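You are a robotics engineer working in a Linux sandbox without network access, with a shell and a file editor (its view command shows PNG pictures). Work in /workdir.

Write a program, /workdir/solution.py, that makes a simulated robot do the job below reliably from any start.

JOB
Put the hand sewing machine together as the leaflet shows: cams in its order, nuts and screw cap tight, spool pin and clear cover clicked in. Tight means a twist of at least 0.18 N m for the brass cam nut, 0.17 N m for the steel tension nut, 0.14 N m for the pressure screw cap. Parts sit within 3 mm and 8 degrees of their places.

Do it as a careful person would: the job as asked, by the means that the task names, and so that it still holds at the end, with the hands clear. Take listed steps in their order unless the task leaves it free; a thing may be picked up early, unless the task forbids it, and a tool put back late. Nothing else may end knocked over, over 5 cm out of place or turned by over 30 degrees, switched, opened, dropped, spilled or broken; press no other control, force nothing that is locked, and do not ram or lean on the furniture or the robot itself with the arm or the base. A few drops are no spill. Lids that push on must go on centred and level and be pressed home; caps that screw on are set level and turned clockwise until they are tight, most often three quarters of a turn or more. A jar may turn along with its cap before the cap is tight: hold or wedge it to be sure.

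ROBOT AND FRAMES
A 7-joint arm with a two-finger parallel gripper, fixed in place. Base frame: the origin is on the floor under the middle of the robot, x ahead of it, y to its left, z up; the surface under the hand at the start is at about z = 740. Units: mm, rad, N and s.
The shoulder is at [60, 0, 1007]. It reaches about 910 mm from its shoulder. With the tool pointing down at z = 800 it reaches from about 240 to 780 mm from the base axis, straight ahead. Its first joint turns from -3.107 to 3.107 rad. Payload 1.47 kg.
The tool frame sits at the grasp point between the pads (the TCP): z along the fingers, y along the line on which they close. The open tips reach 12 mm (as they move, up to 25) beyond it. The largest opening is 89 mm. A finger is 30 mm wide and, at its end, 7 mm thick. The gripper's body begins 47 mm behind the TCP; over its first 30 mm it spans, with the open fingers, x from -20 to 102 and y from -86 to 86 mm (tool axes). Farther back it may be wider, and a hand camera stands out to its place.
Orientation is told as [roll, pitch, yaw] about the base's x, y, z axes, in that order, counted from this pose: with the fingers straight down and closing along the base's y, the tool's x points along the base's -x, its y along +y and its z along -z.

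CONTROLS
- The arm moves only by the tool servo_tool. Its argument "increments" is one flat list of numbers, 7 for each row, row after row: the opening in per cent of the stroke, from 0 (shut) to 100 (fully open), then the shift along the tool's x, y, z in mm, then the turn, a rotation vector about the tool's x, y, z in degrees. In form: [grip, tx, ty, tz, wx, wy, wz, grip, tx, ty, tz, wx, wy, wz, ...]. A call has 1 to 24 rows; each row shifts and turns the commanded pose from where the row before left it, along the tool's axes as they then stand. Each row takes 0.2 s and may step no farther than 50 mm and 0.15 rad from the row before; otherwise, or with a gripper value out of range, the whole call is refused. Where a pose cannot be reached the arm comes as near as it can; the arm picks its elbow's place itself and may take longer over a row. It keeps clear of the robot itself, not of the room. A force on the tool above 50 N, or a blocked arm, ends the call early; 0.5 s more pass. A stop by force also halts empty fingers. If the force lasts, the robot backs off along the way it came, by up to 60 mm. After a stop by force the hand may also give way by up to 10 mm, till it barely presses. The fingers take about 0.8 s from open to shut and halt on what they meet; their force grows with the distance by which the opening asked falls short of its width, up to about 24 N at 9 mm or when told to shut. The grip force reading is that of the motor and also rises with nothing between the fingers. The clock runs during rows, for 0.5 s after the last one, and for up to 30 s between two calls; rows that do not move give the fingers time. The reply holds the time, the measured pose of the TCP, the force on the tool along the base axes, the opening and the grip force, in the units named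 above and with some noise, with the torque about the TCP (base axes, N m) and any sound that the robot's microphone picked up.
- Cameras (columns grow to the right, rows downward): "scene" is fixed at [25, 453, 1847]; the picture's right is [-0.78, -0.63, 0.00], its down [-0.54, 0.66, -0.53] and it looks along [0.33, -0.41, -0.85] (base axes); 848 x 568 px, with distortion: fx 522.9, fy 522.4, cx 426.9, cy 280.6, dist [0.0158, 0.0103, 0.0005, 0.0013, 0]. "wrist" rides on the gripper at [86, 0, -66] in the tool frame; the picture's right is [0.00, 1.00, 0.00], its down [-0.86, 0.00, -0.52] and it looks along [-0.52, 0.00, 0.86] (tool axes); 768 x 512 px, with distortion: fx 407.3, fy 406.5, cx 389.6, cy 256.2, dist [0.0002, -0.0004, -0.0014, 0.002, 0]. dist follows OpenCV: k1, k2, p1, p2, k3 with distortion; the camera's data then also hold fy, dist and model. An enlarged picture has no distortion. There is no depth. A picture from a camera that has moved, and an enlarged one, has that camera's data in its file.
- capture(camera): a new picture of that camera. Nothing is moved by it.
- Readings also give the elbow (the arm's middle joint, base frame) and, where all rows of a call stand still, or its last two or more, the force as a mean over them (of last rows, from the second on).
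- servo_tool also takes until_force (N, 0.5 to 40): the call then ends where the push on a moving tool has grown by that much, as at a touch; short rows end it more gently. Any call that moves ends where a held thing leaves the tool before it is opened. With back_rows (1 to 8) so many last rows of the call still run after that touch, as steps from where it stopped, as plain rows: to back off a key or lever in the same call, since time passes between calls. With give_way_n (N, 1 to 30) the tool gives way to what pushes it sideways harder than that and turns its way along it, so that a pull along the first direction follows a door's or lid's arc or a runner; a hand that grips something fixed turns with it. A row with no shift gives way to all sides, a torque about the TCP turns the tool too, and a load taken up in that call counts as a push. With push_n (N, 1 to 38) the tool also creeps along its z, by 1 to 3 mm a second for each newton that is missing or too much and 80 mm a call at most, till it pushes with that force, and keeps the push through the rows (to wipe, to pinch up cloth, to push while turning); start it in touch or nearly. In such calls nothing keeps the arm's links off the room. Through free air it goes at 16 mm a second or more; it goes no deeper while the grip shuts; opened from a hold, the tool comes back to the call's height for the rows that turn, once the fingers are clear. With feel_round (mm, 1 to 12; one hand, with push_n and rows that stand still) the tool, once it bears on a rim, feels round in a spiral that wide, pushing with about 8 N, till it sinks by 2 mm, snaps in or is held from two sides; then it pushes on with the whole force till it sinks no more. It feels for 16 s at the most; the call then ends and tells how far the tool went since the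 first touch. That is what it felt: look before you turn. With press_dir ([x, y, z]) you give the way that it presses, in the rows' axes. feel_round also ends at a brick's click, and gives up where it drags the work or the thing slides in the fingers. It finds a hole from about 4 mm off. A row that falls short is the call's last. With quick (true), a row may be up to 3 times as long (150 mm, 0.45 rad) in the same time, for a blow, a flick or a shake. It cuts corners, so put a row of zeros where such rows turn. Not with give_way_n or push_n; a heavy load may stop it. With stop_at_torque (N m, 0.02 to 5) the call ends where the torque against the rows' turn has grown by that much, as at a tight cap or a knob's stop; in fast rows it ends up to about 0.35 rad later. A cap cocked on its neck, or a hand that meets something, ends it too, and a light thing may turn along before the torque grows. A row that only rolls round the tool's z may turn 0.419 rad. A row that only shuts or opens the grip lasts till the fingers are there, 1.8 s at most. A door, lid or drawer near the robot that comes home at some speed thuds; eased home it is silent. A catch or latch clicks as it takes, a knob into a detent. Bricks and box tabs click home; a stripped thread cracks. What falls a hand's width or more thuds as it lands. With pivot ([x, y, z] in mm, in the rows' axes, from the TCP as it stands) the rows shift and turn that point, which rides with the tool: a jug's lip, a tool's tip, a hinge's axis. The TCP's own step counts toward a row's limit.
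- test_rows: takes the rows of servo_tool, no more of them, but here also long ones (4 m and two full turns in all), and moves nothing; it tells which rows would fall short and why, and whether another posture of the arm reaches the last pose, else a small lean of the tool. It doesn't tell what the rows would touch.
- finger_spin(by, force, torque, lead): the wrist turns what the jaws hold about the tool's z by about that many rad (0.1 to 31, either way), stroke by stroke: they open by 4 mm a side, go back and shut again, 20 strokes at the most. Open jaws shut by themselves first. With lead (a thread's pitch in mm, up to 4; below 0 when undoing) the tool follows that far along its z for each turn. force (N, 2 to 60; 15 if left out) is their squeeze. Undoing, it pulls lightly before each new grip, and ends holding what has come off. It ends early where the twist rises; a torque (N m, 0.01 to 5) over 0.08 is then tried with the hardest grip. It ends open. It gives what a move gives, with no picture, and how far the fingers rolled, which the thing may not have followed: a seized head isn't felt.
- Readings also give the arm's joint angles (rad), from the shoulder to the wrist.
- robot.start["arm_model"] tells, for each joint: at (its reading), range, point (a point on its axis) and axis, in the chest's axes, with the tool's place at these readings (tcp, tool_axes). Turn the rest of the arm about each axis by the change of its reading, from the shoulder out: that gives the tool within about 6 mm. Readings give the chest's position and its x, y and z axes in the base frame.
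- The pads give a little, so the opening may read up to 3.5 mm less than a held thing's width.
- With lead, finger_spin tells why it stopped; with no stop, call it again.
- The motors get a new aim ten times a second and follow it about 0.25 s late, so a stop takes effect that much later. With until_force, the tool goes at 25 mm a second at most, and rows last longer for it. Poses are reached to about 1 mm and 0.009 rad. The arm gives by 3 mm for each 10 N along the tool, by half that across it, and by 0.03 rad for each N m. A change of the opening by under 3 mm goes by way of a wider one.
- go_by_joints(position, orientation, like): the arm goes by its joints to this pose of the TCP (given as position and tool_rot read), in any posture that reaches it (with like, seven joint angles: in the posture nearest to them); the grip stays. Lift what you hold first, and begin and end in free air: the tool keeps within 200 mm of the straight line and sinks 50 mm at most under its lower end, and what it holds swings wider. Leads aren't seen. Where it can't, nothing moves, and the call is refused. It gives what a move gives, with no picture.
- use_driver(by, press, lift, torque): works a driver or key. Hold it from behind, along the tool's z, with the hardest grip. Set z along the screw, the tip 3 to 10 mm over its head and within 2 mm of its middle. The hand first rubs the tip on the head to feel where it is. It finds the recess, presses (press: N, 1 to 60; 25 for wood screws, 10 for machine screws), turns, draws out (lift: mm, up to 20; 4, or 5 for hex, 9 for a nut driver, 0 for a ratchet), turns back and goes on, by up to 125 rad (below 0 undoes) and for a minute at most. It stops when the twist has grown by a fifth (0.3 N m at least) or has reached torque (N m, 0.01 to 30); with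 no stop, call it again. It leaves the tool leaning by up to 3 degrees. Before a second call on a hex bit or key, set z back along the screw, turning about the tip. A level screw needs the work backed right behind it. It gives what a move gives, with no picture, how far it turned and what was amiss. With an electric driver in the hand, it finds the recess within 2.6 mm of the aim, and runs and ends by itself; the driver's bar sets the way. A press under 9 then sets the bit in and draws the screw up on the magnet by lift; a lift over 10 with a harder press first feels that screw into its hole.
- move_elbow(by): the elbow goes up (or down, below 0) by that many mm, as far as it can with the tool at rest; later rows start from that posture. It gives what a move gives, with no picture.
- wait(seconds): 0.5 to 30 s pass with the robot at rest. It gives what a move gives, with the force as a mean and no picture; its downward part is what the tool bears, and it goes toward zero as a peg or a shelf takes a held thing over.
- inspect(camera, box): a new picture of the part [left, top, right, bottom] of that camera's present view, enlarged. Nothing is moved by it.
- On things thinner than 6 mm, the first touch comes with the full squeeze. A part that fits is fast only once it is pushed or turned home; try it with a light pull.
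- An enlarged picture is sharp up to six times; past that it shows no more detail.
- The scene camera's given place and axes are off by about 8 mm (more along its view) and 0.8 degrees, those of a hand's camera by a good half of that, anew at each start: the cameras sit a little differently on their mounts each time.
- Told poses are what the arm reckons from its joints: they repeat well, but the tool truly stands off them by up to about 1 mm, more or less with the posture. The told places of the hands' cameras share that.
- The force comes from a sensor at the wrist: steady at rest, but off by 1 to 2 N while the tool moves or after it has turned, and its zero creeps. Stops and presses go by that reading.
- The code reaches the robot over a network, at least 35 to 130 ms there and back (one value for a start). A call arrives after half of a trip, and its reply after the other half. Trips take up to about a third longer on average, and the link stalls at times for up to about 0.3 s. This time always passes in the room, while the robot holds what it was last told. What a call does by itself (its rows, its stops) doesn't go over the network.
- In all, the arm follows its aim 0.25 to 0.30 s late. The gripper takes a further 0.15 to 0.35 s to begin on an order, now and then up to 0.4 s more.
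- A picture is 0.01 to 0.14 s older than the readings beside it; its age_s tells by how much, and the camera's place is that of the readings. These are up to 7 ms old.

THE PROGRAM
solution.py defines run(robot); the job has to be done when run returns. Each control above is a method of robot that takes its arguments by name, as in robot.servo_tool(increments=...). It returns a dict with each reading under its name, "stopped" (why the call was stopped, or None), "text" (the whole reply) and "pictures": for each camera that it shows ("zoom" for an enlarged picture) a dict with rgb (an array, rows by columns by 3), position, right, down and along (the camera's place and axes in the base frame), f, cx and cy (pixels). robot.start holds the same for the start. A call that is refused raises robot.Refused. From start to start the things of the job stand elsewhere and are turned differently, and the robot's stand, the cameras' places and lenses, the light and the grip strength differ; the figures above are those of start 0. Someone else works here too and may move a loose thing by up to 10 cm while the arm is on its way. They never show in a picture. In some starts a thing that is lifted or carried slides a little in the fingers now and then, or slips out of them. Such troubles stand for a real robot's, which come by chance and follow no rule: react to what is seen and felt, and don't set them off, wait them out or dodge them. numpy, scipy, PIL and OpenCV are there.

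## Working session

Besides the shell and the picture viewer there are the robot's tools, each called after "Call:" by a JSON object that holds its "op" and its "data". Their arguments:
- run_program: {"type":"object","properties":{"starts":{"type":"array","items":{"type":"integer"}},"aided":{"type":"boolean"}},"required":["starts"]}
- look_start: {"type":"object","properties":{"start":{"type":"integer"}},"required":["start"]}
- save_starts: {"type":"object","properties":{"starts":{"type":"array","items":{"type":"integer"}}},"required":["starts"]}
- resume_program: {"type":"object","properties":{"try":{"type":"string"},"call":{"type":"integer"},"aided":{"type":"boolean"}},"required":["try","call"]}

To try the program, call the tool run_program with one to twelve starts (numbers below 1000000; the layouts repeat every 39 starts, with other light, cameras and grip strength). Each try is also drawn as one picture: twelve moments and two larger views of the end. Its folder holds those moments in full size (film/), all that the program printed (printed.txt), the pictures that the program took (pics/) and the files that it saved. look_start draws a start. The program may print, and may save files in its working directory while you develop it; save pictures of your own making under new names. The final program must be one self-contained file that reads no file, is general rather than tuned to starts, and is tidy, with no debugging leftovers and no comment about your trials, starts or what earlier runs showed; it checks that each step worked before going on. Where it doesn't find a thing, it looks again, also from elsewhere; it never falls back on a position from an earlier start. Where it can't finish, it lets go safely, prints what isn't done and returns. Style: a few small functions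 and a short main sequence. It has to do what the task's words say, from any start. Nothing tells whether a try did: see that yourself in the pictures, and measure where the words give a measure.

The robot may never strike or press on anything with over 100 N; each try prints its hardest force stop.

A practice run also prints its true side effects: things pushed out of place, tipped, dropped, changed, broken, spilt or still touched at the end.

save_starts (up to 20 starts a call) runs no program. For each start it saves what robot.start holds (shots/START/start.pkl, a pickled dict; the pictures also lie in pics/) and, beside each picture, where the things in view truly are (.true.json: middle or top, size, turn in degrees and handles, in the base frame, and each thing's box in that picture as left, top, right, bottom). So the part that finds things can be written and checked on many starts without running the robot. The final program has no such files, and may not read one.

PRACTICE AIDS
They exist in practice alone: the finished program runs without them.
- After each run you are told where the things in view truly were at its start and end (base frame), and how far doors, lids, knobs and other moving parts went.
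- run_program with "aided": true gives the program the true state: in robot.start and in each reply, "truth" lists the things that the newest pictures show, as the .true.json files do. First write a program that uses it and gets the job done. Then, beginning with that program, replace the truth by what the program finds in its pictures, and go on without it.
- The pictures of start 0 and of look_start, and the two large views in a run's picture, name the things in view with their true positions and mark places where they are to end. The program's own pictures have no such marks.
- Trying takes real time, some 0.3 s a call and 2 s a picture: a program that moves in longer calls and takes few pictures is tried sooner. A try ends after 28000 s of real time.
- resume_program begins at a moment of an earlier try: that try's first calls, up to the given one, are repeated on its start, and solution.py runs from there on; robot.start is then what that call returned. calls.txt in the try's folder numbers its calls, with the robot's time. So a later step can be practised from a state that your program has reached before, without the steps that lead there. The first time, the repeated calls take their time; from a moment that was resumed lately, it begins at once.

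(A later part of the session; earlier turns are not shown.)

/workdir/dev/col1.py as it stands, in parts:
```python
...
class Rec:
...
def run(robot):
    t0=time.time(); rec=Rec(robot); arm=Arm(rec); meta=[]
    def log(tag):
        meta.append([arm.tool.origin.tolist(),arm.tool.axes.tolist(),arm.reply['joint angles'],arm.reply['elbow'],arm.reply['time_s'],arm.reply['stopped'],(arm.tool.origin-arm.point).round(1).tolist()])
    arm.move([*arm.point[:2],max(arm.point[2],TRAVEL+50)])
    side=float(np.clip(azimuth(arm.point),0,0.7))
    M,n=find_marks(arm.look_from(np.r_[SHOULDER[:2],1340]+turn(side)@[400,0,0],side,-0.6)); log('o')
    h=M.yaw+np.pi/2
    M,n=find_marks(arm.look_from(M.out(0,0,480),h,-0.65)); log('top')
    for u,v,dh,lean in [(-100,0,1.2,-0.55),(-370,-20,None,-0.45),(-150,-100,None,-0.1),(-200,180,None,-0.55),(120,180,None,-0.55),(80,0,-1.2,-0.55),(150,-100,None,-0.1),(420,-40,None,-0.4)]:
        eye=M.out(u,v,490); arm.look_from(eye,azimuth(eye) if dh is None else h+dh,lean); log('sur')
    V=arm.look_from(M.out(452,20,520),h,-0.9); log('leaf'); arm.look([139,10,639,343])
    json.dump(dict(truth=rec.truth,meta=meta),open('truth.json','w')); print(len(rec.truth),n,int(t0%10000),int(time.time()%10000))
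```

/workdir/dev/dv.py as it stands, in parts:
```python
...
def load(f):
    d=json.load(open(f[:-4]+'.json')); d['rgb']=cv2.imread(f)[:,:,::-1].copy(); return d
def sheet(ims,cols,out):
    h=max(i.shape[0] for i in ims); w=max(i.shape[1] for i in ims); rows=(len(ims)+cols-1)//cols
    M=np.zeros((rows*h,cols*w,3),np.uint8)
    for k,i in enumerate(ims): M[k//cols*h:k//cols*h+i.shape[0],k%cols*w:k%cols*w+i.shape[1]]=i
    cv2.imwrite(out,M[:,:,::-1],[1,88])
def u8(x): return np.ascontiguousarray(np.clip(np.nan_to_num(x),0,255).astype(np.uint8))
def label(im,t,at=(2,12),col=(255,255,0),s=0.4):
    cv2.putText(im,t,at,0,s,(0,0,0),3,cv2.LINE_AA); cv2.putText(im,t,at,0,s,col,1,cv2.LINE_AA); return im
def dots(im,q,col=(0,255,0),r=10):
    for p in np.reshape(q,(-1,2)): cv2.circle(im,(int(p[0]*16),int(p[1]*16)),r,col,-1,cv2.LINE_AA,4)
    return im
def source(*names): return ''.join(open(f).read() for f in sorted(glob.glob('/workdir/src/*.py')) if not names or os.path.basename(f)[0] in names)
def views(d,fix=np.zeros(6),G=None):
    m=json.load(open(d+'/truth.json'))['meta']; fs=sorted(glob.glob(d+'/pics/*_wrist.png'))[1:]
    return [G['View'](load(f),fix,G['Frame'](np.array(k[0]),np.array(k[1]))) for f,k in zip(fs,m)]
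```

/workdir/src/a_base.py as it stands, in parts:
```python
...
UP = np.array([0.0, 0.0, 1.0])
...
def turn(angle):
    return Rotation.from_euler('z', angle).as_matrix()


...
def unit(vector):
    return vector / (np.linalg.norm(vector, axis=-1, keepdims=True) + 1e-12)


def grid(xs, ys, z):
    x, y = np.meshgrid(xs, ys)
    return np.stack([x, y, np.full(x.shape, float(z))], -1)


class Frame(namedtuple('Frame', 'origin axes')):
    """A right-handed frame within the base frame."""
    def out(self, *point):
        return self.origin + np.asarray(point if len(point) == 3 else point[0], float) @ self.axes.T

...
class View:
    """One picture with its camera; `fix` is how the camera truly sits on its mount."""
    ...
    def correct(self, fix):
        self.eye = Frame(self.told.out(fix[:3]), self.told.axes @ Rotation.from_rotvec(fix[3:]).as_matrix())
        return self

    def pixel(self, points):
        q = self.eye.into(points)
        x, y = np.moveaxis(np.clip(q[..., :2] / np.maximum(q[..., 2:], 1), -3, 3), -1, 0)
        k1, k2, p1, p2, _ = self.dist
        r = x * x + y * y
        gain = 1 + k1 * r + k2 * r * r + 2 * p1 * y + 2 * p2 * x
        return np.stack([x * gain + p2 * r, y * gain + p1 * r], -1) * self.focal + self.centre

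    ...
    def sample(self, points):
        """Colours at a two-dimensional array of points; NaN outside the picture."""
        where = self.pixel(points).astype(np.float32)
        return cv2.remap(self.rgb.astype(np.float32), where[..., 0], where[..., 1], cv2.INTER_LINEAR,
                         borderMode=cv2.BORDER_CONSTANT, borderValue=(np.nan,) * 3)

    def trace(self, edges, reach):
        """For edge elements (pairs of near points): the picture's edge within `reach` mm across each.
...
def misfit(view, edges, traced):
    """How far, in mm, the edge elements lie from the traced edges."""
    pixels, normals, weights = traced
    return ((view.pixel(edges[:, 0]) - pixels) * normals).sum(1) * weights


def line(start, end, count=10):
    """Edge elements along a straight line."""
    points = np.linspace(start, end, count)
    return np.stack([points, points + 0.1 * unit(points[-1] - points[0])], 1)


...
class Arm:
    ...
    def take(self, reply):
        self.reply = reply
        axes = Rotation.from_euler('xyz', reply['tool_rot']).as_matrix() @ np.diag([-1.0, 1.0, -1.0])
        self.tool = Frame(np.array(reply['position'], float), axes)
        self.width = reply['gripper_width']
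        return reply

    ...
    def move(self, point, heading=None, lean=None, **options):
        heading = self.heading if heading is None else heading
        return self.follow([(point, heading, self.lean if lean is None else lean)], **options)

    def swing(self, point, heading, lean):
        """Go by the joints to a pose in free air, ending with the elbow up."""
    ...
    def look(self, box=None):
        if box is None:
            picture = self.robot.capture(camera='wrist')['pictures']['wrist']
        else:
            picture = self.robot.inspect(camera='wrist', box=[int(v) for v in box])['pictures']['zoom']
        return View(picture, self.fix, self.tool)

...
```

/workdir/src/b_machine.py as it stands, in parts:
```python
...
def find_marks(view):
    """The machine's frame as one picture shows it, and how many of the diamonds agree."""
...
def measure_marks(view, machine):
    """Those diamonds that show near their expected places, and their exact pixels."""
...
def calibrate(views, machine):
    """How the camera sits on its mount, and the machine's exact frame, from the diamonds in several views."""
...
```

```bash
cd /workdir; python - <<'E'
s=open('dev/col1.py').read()
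s=s.replace("    json.dump(dict(truth","""    for u,z in ((120.3,277),(-68.7,237)):
        for dh in (-1.57,0,1.57):
            arm.swing(M.out(u,0,380),h+dh,0); arm.move(M.out(u,0,z+35)); arm.take(arm.robot.wait(seconds=0.5)); V=arm.look(); log('near')
            q=V.pixel(M.out(u,0,z-5)); arm.look([q[0]-96,q[1]-64,q[0]+96,q[1]+64]); arm.move(M.out(u,0,380))
    json.dump(dict(truth""")
open('dev/col2.py','w').write(s)
E
cat src/a_base.py src/b_machine.py dev/col2.py > solution.py
```

```text
(no output)
```

Call:
{"op": "run_program", "data": {"starts": [13,21,27,24], "aided": true}}

```text
start 13: the program ran to its end; ended at 78 s after 71 calls; force stops 0; side effects: none; picture: runs/016_start13/film.png
truly, at the start (base frame, mm): bobbin case middle [270.0, 343.0, 747.0], turned 150.0 degrees; orange bobbin middle [629.0, 207.0, 746.0], turned 123.0 degrees; bobbin cover plate middle [332.0, 445.0, 758.0], turned 180.0 degrees; blue stitch cam middle [457.0, 502.0, 744.0], turned 46.0 degrees; yellow stitch cam middle [583.0, 432.0, 753.0], turned -90.0 degrees; red stitch cam middle [280.0, 519.0, 744.0], turned 144.0 degrees; white stitch cam middle [704.0, 214.0, 744.0], turned 9.0 degrees; green stitch cam middle [427.0, 429.0, 753.0], turned -127.0 degrees; tension disc middle [327.0, -248.0, 758.0], turned -90.0 degrees; tension disc middle [391.0, -248.0, 758.0], turned -90.0 degrees; spring cup middle [497.0, 401.0, 757.0], turned 90.0 degrees; red spool felt middle [455.0, -248.0, 758.0], turned -90.0 degrees; teal thread spool middle [569.0, -440.0, 768.0], turned -105.0 degrees; wooden crank handle middle [327.0, -332.0, 761.0], turned 24.0 degrees; brass cam nut middle [277.0, -278.0, 747.0], turned -54.0 degrees; clear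 cam cover middle [455.0, -332.0, 779.0], turned -90.0 degrees
truly, at the end (base frame, mm): bobbin case middle [270.0, 343.0, 747.0], turned 150.0 degrees; orange bobbin middle [629.0, 207.0, 746.0], turned 123.0 degrees; bobbin cover plate middle [332.0, 445.0, 758.0], turned 180.0 degrees; blue stitch cam middle [457.0, 502.0, 744.0], turned 46.0 degrees; yellow stitch cam middle [583.0, 432.0, 753.0], turned -90.0 degrees; red stitch cam middle [280.0, 519.0, 744.0], turned 144.0 degrees; white stitch cam middle [704.0, 214.0, 744.0], turned 9.0 degrees; green stitch cam middle [427.0, 429.0, 753.0], turned -127.0 degrees; tension disc middle [327.0, -248.0, 758.0], turned -90.0 degrees; tension disc middle [391.0, -248.0, 758.0], turned -90.0 degrees; spring cup middle [497.0, 401.0, 757.0], turned 90.0 degrees; red spool felt middle [455.0, -248.0, 758.0], turned -90.0 degrees; teal thread spool middle [569.0, -440.0, 768.0], turned -105.0 degrees; wooden crank handle middle [327.0, -332.0, 761.0], turned 24.0 degrees; brass cam nut middle [277.0, -278.0, 747.0], turned -54.0 degrees; clear cam cover middle [455.0, -332.0, 779.0], turned -90.0 degrees
16 48 1247 1353

start 21: the program ran to its end; ended at 79 s after 71 calls; force stops 0; side effects: none; picture: runs/016_start21/film.png
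truly, at the start (base frame, mm): bobbin case middle [489.0, 426.0, 747.0], turned 24.0 degrees; orange bobbin middle [382.0, 341.0, 755.0], turned -17.0 degrees; bobbin cover plate middle [561.0, 242.0, 758.0], turned -90.0 degrees; blue stitch cam middle [300.0, 435.0, 744.0], turned 83.0 degrees; yellow stitch cam middle [625.0, 326.0, 753.0], turned -90.0 degrees; red stitch cam middle [297.0, 12.0, 744.0], turned -65.0 degrees; white stitch cam middle [561.0, 326.0, 753.0], turned -90.0 degrees; green stitch cam middle [433.0, 326.0, 753.0], turned -90.0 degrees; tension disc middle [320.0, -363.0, 758.0], turned -87.0 degrees; tension disc middle [384.0, -360.0, 758.0], turned -87.0 degrees; spring cup middle [274.0, 164.0, 748.0], turned -96.0 degrees; red spool felt middle [448.0, -357.0, 758.0], turned -87.0 degrees; teal thread spool middle [516.0, -438.0, 777.0], turned -87.0 degrees; wooden crank handle middle [324.0, -447.0, 761.0], turned 93.0 degrees; brass cam nut middle [564.0, -342.0, 755.0], turned 9.0 degrees; clear cam cover middle [452.0, -441.0, 779.0], turned -87.0 degrees
truly, at the end (base frame, mm): bobbin case middle [489.0, 426.0, 747.0], turned 24.0 degrees; orange bobbin middle [382.0, 341.0, 755.0], turned -17.0 degrees; bobbin cover plate middle [561.0, 242.0, 758.0], turned -90.0 degrees; blue stitch cam middle [300.0, 435.0, 744.0], turned 83.0 degrees; yellow stitch cam middle [625.0, 326.0, 753.0], turned -90.0 degrees; red stitch cam middle [297.0, 12.0, 744.0], turned -65.0 degrees; white stitch cam middle [561.0, 326.0, 753.0], turned -90.0 degrees; green stitch cam middle [433.0, 326.0, 753.0], turned -90.0 degrees; tension disc middle [320.0, -363.0, 758.0], turned -87.0 degrees; tension disc middle [384.0, -360.0, 758.0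], turned -87.0 degrees; spring cup middle [274.0, 164.0, 748.0], turned -96.0 degrees; red spool felt middle [448.0, -357.0, 758.0], turned -87.0 degrees; teal thread spool middle [516.0, -438.0, 777.0], turned -87.0 degrees; wooden crank handle middle [324.0, -447.0, 761.0], turned 93.0 degrees; brass cam nut middle [564.0, -342.0, 755.0], turned 9.0 degrees; clear cam cover middle [452.0, -441.0, 779.0], turned -87.0 degrees
17 48 1249 1350

start 27: the program ran to its end; ended at 75 s after 71 calls; force stops 0; side effects: none; picture: runs/016_start27/film.png
truly, at the start (base frame, mm): bobbin case middle [398.0, 433.0, 747.0], turned 124.0 degrees; orange bobbin middle [290.0, 266.0, 755.0], turned 153.0 degrees; bobbin cover plate middle [469.0, 248.0, 758.0], turned -90.0 degrees; blue stitch cam middle [364.0, 312.0, 753.0], turned -72.0 degrees; yellow stitch cam middle [533.0, 332.0, 753.0], turned -90.0 degrees; red stitch cam middle [243.0, 23.0, 744.0], turned -21.0 degrees; white stitch cam middle [469.0, 332.0, 753.0], turned -90.0 degrees; green stitch cam middle [249.0, 404.0, 744.0], turned -142.0 degrees; tension disc middle [279.0, -372.0, 758.0], turned -89.0 degrees; tension disc middle [343.0, -371.0, 758.0], turned -89.0 degrees; spring cup middle [296.0, 323.0, 757.0], turned -77.0 degrees; red spool felt middle [407.0, -369.0, 758.0], turned -89.0 degrees; teal thread spool middle [540.0, -392.0, 777.0], turned 95.0 degrees; wooden crank handle middle [281.0, -456.0, 761.0], turned 91.0 degrees; brass cam nut middle [577.0, -195.0, 747.0], turned -53.0 degrees; clear cam cover middle [493.0, -463.0, 779.0], turned 95.0 degrees
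truly, at the end (base frame, mm): bobbin case middle [398.0, 433.0, 747.0], turned 124.0 degrees; yellow stitch cam middle [533.0, 332.0, 753.0], turned -90.0 degrees; red stitch cam middle [243.0, 23.0, 744.0], turned -21.0 degrees; white stitch cam middle [469.0, 332.0, 753.0], turned -90.0 degrees; green stitch cam middle [249.0, 404.0, 744.0], turned -142.0 degrees; tension disc middle [279.0, -372.0, 758.0], turned -89.0 degrees; tension disc middle [343.0, -371.0, 758.0], turned -89.0 degrees; red spool felt middle [407.0, -369.0, 758.0], turned -89.0 degrees; teal thread spool middle [540.0, -392.0, 777.0], turned 95.0 degrees; wooden crank handle middle [281.0, -456.0, 761.0], turned 91.0 degrees; brass cam nut middle [577.0, -195.0, 747.0], turned -53.0 degrees; clear cam cover middle [493.0, -463.0, 779.0], turned 95.0 degrees; steel tension nut middle [564.0, -253.0, 747.0], turned 101.0 degrees; pressure screw cap middle [568.0, 139.0, 752.0], turned -169.0 degrees; spool pin middle [537.0, -450.0, 790.0], turned -89.0 degrees; hand sewing machine middle [435.0, -50.0, 878.0], turned -90.0 degrees
17 48 1250 1352

start 24: the program ran to its end; ended at 82 s after 71 calls; force stops 0; side effects: none; picture: runs/016_start24/film.png
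truly, at the start (base frame, mm): bobbin case middle [268.0, 343.0, 756.0], turned 169.0 degrees; orange bobbin middle [450.0, 385.0, 755.0], turned -14.0 degrees; bobbin cover plate middle [469.0, 298.0, 758.0], turned -90.0 degrees; blue stitch cam middle [399.0, 283.0, 753.0], turned 32.0 degrees; yellow stitch cam middle [533.0, 382.0, 753.0], turned -90.0 degrees; red stitch cam middle [281.0, 477.0, 744.0], turned 135.0 degrees; white stitch cam middle [695.0, 133.0, 744.0], turned -75.0 degrees; green stitch cam middle [388.0, 383.0, 753.0], turned 149.0 degrees; tension disc middle [277.0, -298.0, 758.0], turned -90.0 degrees; tension disc middle [341.0, -298.0, 758.0], turned -90.0 degrees; spring cup middle [375.0, 479.0, 748.0], turned -136.0 degrees; red spool felt middle [405.0, -298.0, 758.0], turned -90.0 degrees; teal thread spool middle [490.0, -476.0, 768.0], turned -108.0 degrees; wooden crank handle middle [277.0, -382.0, 761.0], turned 89.0 degrees; clear cam cover middle [405.0, -382.0, 779.0], turned -90.0 degrees; pressure screw cap middle [290.0, 290.0, 761.0], turned -151.0 degrees
truly, at the end (base frame, mm): bobbin case middle [268.0, 343.0, 756.0], turned 169.0 degrees; orange bobbin middle [450.0, 385.0, 755.0], turned -14.0 degrees; bobbin cover plate middle [469.0, 298.0, 758.0], turned -90.0 degrees; blue stitch cam middle [399.0, 283.0, 753.0], turned 32.0 degrees; yellow stitch cam middle [533.0, 382.0, 753.0], turned -90.0 degrees; red stitch cam middle [281.0, 477.0, 744.0], turned 135.0 degrees; white stitch cam middle [695.0, 133.0, 744.0], turned -75.0 degrees; green stitch cam middle [388.0, 383.0, 753.0], turned 149.0 degrees; tension disc middle [277.0, -298.0, 758.0], turned -90.0 degrees; tension disc middle [341.0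, -298.0, 758.0], turned -90.0 degrees; spring cup middle [375.0, 479.0, 748.0], turned -136.0 degrees; red spool felt middle [405.0, -298.0, 758.0], turned -90.0 degrees; teal thread spool middle [490.0, -476.0, 768.0], turned -108.0 degrees; wooden crank handle middle [277.0, -382.0, 761.0], turned 89.0 degrees; brass cam nut middle [525.0, -342.0, 755.0], turned -179.0 degrees; clear cam cover middle [405.0, -382.0, 779.0], turned -90.0 degrees
17 48 1248 1357
```

```bash
cd /workdir; cat > dev/t13.py <<'E'
from dv import *
exec(source('a','b'))
F=np.concatenate([np.concatenate([line([14.3,s*47.7,11],[14.3,s*50.2,11],6),line([9,s*44.45,10.5],[-8,s*44.45,10.5]),line([14.5,s*52.5,7],[14.5,s*52.65,-5])]) for s in(-1,1)])
def ring(r,z,n=30):
    t=np.linspace(0,2*np.pi,n,endpoint=False)[:,None]+[0,.01]; return np.stack([r*np.cos(t),r*np.sin(t),z+0*t],-1)
def flanks(r,z0,z1,eye):
    a=np.arctan2(eye[1],eye[0])+np.array([-1,1])*np.arccos(r/np.hypot(*eye[:2]))
    return np.concatenate([line([r*np.cos(b),r*np.sin(b),z0],[r*np.cos(b),r*np.sin(b),z1]) for b in a])
ims=[]
for d in sorted(glob.glob('runs/016_start*')):
    A=views(d,G=globals()); V=A[:8]; fix,M,n,e=calibrate(V,find_marks(V[1])[0]); f=fix.copy()
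    for reach in (5,3,1.5,.7):
        T=[v.correct(f).trace(v.tool.out(F),reach) for v in V]
        f=least_squares(lambda f:np.concatenate([misfit(v.correct(f),v.tool.out(F),t) for v,t in zip(V,T)]+[f[:3]/4*.3,f[3:]/.006*.3]),f,loss='cauchy',f_scale=reach/5,x_scale=[1]*3+[.003]*3).x
    for use in (A[:8],A[:8]+A[11:]):
      seen=[measure_marks(v.correct(fix),M) for v in use]
      for mode in ('shift','tool+shift'):
        def res(x):
            Mx=Frame(x[6:9],turn(x[9])); e=[]
            for v,(m,p),o in zip(use,seen,x[13:].reshape(-1,3)):
                v.correct(x[:6]); P=Mx.out(m)-o
                if 'tool' in mode: P=P-v.tool.axes@x[10:13]
                e.append((v.pixel(P)-p).ravel()/.15)
            return np.concatenate(e+[misfit(v,v.tool.out(F),t)/.3 for v,t in zip(V,T)]+[x[10:13]/1,x[13:]/.3,[(x[8]-740)*2]])
        s=least_squares(res,np.r_[f,M.origin[:2],740,M.yaw,np.zeros(3+3*len(use))],loss='soft_l1',f_scale=2,x_scale='jac',max_nfev=30); x=s.x
        print(d[-7:],len(use),'%-12s'%mode,x[:3],(x[3:6]*1000).round(1),x[6:9],round(s.cost),x[10:13])
        Mx=Frame(x[6:9],turn(x[9])); Z=[View(load(k),x[:6]) for k in sorted(glob.glob(d+'/pics/*_zoom.png'))[1:]]; out=[]
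        for z,a,(u,top,r,rt,L) in zip(Z,A[11:],[(120.3,277,3,2.4,9)]*3+[(-68.7,237,4,3.3,9)]*3):
            p=Mx.out(u,0,0); eye=z.eye.origin-p; E=np.concatenate([flanks(r,top-L,top-2,eye),ring(rt,top)]); q=np.zeros(2)
            for reach in (2,1,.5):
                t=z.trace(p+E+np.r_[q,0],reach); q=least_squares(lambda q:misfit(z,p+E+np.r_[q,0],t),q,loss='cauchy',f_scale=reach/5).x
            out.append(np.r_[q,0]@Mx.axes)
            if len(use)==8 and mode=='shift':
                ims.append(dots(z.rgb.copy(),z.pixel((p+E+np.r_[q,0])[:,0]),r=16)[106:406,234:534])
        print('      ',np.array(out)[:,:2].round(2).tolist())
sheet(ims,6,'v/a.jpg')
E
python dev/t13.py
```

```text
start13 8 shift        [-2.04 -0.62  2.35] [3.7 3.9 7.4] [484.87  84.26 740.5 ] 340 [-0.  0.  0.]
       [[1.88, -0.58], [0.39, -0.72], [-0.12, -1.57], [0.64, -0.43], [0.39, -0.46], [0.76, -0.84]]
start13 8 tool+shift   [-1.96 -0.58  2.32] [4.3 3.4 8. ] [484.69  83.26 740.2 ] 323 [-0.75  1.22 -0.11]
       [[0.64, -0.31], [-0.6, -0.67], [-0.28, -1.3], [-0.57, -0.27], [-0.61, -0.53], [-0.51, -0.7]]
start13 14 shift        [-2.09 -0.57  2.36] [4.1 4.6 7.9] [484.89  83.91 740.31] 494 [ 0. -0. -0.]
       [[1.36, -0.58], [0.08, -0.8], [0.32, -1.46], [0.14, -0.53], [0.08, -0.68], [0.58, -0.86]]
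start13 14 tool+shift   [-2.06 -0.54  2.31] [4.6 4.3 8.1] [484.58  83.38 740.62] 459 [-0.63  0.8  -0.54]
       [[1.17, -0.19], [-0.47, -0.17], [-1.16, -1.15], [-0.07, -0.21], [-0.47, -0.09], [-0.25, -0.6]]
start21 8 shift        [ 2.07 -2.87  4.77] [-5.  -2.5 -6.1] [484.25 -14.81 740.07] 363 [ 0.  0. -0.]
       [[-0.39, -0.68], [1.43, 0.28], [0.22, 1.66], [-0.53, -1.21], [1.41, -1.03], [1.23, 1.33]]
start21 8 tool+shift   [ 1.95 -2.86  4.76] [-4.8 -1.8 -7.1] [484.19 -13.48 740.23] 347 [ 0.07 -1.78 -0.12]
       [[1.1, -0.72], [-2.57, 0.42], [1.4, 1.6], [0.94, -1.09], [2.71, -0.27], [0.55, 1.43]]
start21 14 shift        [ 2.09 -2.96  4.8 ] [-5.7 -2.8 -6.1] [484.07 -14.56 740.26] 710 [ 0. -0. -0.]
       [[0.02, -0.5], [1.66, 0.6], [0.32, 1.81], [-0.14, -1.0], [1.62, -0.69], [1.32, 1.5]]
start21 14 tool+shift   [ 2.03 -2.97  4.81] [-6.  -2.2 -6.5] [484.4  -13.78 739.92] 666 [ 0.29 -1.39  0.51]
       [[0.46, -0.88], [1.9, 1.29], [1.43, 1.44], [0.34, -1.31], [2.41, -0.82], [2.43, 1.23]]
start24 8 shift        [ 3.02 -0.66  5.26] [-1.2 -0.4 -0.9] [434.01  33.66 740.12] 244 [ 0.  0. -0.]
       [[0.94, -0.53], [0.64, 0.98], [-1.07, 0.93], [0.04, -0.77], [0.79, 0.34], [-0.08, 0.59]]
start24 8 tool+shift   [ 2.97 -0.6   5.23] [-0.4 -0.1 -1.4] [433.55  33.85 740.09] 237 [-0.68 -0.49 -0.39]
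       [[1.15, -0.12], [0.81, 1.44], [-0.89, 1.34], [0.24, -0.27], [0.98, 0.85], [0.08, 1.08]]
start24 14 shift        [ 3.   -0.67  5.3 ] [-1.4 -0.4 -1.3] [433.99  33.62 739.96] 330 [0. 0. 0.]
       [[0.75, -0.52], [0.58, 0.81], [-0.94, 0.89], [-0.14, -0.7], [0.74, 0.23], [0.05, 0.62]]
start24 14 tool+shift   [ 2.96 -0.65  5.25] [-0.9 -0.1 -1.6] [433.69  33.81 739.99] 313 [-0.54 -0.47 -0.18]
       [[1.01, -0.28], [0.78, 1.16], [-0.81, 1.16], [0.12, -0.39], [0.94, 0.62], [0.17, 0.95]]
start27 8 shift        [1.47 2.26 4.48] [ 4.3  2.  -0.8] [434.93 -15.61 739.88] 373 [-0. -0. -0.]
       [[-0.7, -1.27], [1.09, -0.23], [0.11, 1.61], [-1.19, -1.57], [1.17, -0.79], [0.96, 1.0]]
start27 8 tool+shift   [1.39 2.22 4.5 ] [ 3.7  2.5 -1.5] [435.28 -14.88 739.96] 360 [ 0.64 -0.95  0.33]
       [[-0.63, -1.68], [1.8, -0.6], [0.8, 1.16], [-0.43, -1.87], [1.89, -1.07], [1.65, 0.7]]
start27 14 shift        [1.45 2.21 4.48] [ 3.9  1.8 -1.4] [434.81 -15.49 739.96] 592 [-0. -0.  0.]
       [[-0.51, -1.18], [1.16, -0.09], [0.15, 1.62], [-1.01, -1.36], [1.24, -0.55], [1.0, 1.13]]
start27 14 tool+shift   [1.39 2.21 4.51] [ 3.6  2.3 -2. ] [435.09 -14.83 739.91] 548 [ 0.53 -1.12  0.24]
       [[-0.63, -1.54], [1.83, -0.52], [1.57, 1.32], [-0.44, -1.61], [1.93, -0.88], [1.75, 0.92]]
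```

View /workdir/v/a.jpg

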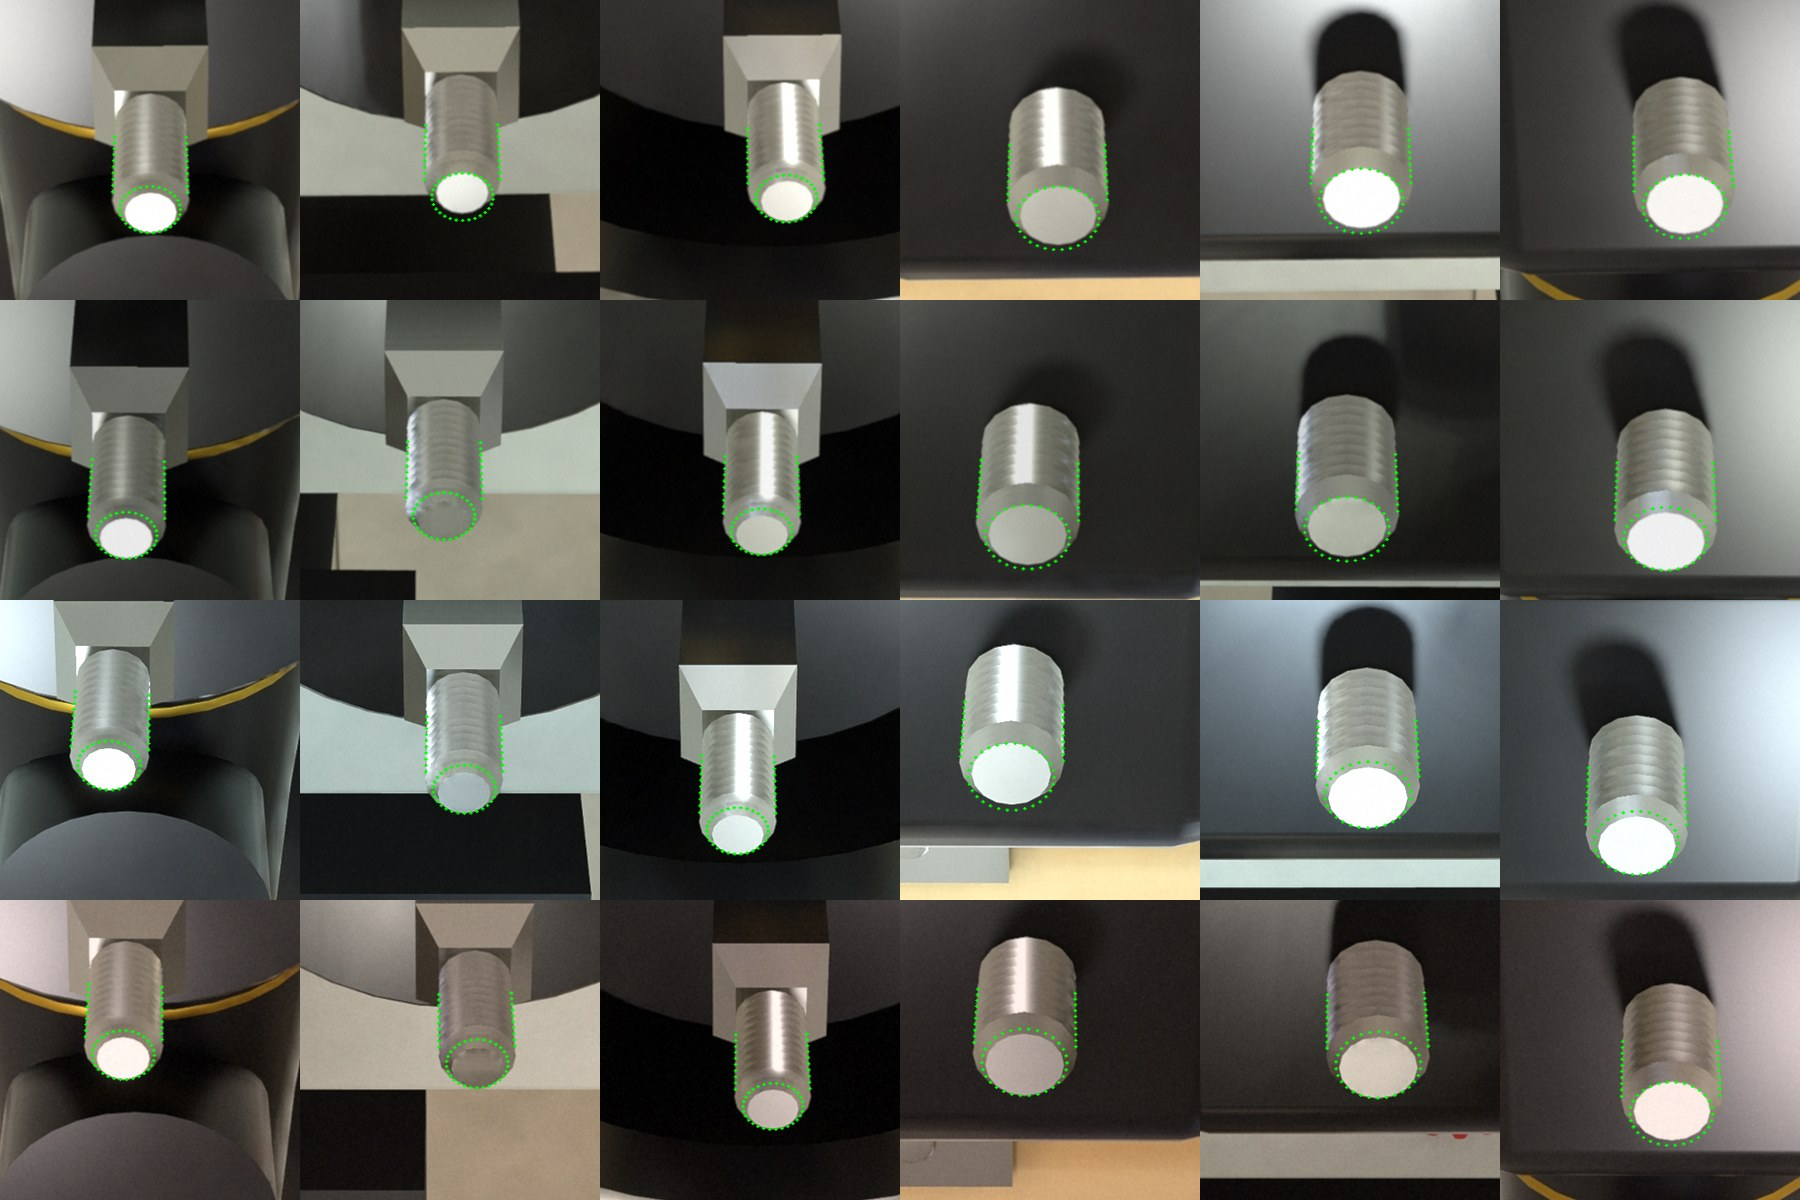

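```bash
cd /workdir; cat > dev/p2.py <<'E'
from dv import *
exec(source('a'))
FIX=np.array([2.838,-3.472,-0.8,0.001,0.0092,0.001])
def C(run,k): return View(load(f'runs/{run}_start0/pics/{k:03d}_zoom.png'),FIX)
ims=[]
def top(v,x,y,z,a=0,s=32,name=''):
    g=grid(np.arange(-s,s,s/250),np.arange(s,-s,-s/250),0)@turn(a).T+[x,y,z]; im=u8(v.sample(g))
    for k in np.arange(-30,31,5):
        p=int(250+k*250/s); im[:8,p:p+1]=(255,0,255); im[p:p+1,:8]=(255,0,255); im[246:254,p:p+1]=(0,255,0); im[p:p+1,246:254]=(0,255,0)
    ims.append(label(im,name,(12,24)))
def side(v,x,y,z0,name,s=50):
    d=unit(np.r_[v.eye.origin[:2]-[x,y],0]); t=np.array([-d[1],d[0],0]); a=np.arange(-s,s,s/250)
    P=np.array([x,y,z0+s-10])+a[None,:,None]*t-a[:,None,None]*UP; im=u8(v.sample(P))
    for k in np.arange(-50,50,5):
        p=int(250+k*250/s); im[:8,p:p+1]=(255,0,255); im[p:p+1,:8+8*(k==s-10)]=(255,0,255);  im[p:p+1,248:252]=(0,255,0)
    ims.append(label(im,name,(12,24)))
top(C('006',2),327,-482,761,-np.pi/2,name='handle'); top(C('006',5),327,-482,761,-np.pi/2,name='handle')
top(C('007',69),583,-482,770,-np.pi/2,name='block770'); top(C('007',71),583,-482,770,-np.pi/2,name='block770'); side(C('007',71),583,-481.8,749,'pin')
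side(C('006',20),455,-481.6,749,'cover'); top(C('006',17),455,-481.6,749,name='cover foot'); side(C('007',129),485,378,740,'cap',25)
side(C('007',105),401,228,749,'cup',25); side(C('006',10),327,-398,756,'disc',25); side(C('007',95),519,198,749,'plate',35); side(C('006',25),273.2,-445.8,740,'spool')
sheet(ims,4,'v/a.jpg')
for n,k,p in [('white',87,(668,129,748)),('green',97,(391,282,757)),('red',107,(274,57,748)),('yellow',122,(401,386,748))]:
    v=C('007',k); t=np.arange(720)*np.pi/360; c=np.array(p,float)
    for it in range(2):
        rr=np.arange(15,24,.05); P=c+np.stack([rr[:,None]*np.cos(t),rr[:,None]*np.sin(t),0*rr[:,None]*t],-1); I=cv2.GaussianBlur(v.sample(P),(0,0),1.5)
        r=rr[1:-1][np.linalg.norm(I[2:]-I[:-2],axis=2).argmax(0)]; f=np.fft.rfft(r)/720; c[:2]+=[2*f[1].real,-2*f[1].imag]
    o=np.argsort(-abs(f))[:5]; print(n,c,[(int(i),round(abs(f[i])*(2-(i==0)),2),round(float(np.degrees(-np.angle(f[i]))/max(i,1)),1)) for i in o],np.percentile(r,[3,97]))
E
python dev/p2.py
```

```text
white [668.67 128.66 748.  ] [(0, np.float64(19.74), -0.0), (8, np.float64(1.34), 21.3), (24, np.float64(0.21), -1.3), (16, np.float64(0.08), -0.4), (7, np.float64(0.06), 21.6)] [18.6  21.05]
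green [391.69 282.25 757.  ] [(0, np.float64(19.79), -0.0), (24, np.float64(1.55), 0.1), (48, np.float64(0.37), -3.7), (22, np.float64(0.2), -0.2), (72, np.float64(0.2), -2.3)] [18.1  21.05]
red [274.56  57.17 748.  ] [(0, np.float64(20.29), -0.0), (16, np.float64(0.94), -5.9), (17, np.float64(0.87), -5.0), (2, np.float64(0.87), -2.9), (3, np.float64(0.79), 58.0)] [17.25 23.32]
yellow [402.14 386.11 748.  ] [(0, np.float64(19.72), -0.0), (4, np.float64(1.4), -5.0), (12, np.float64(0.2), 11.1), (3, np.float64(0.1), -54.7), (2, np.float64(0.09), 64.0)] [18.2 21.1]
```

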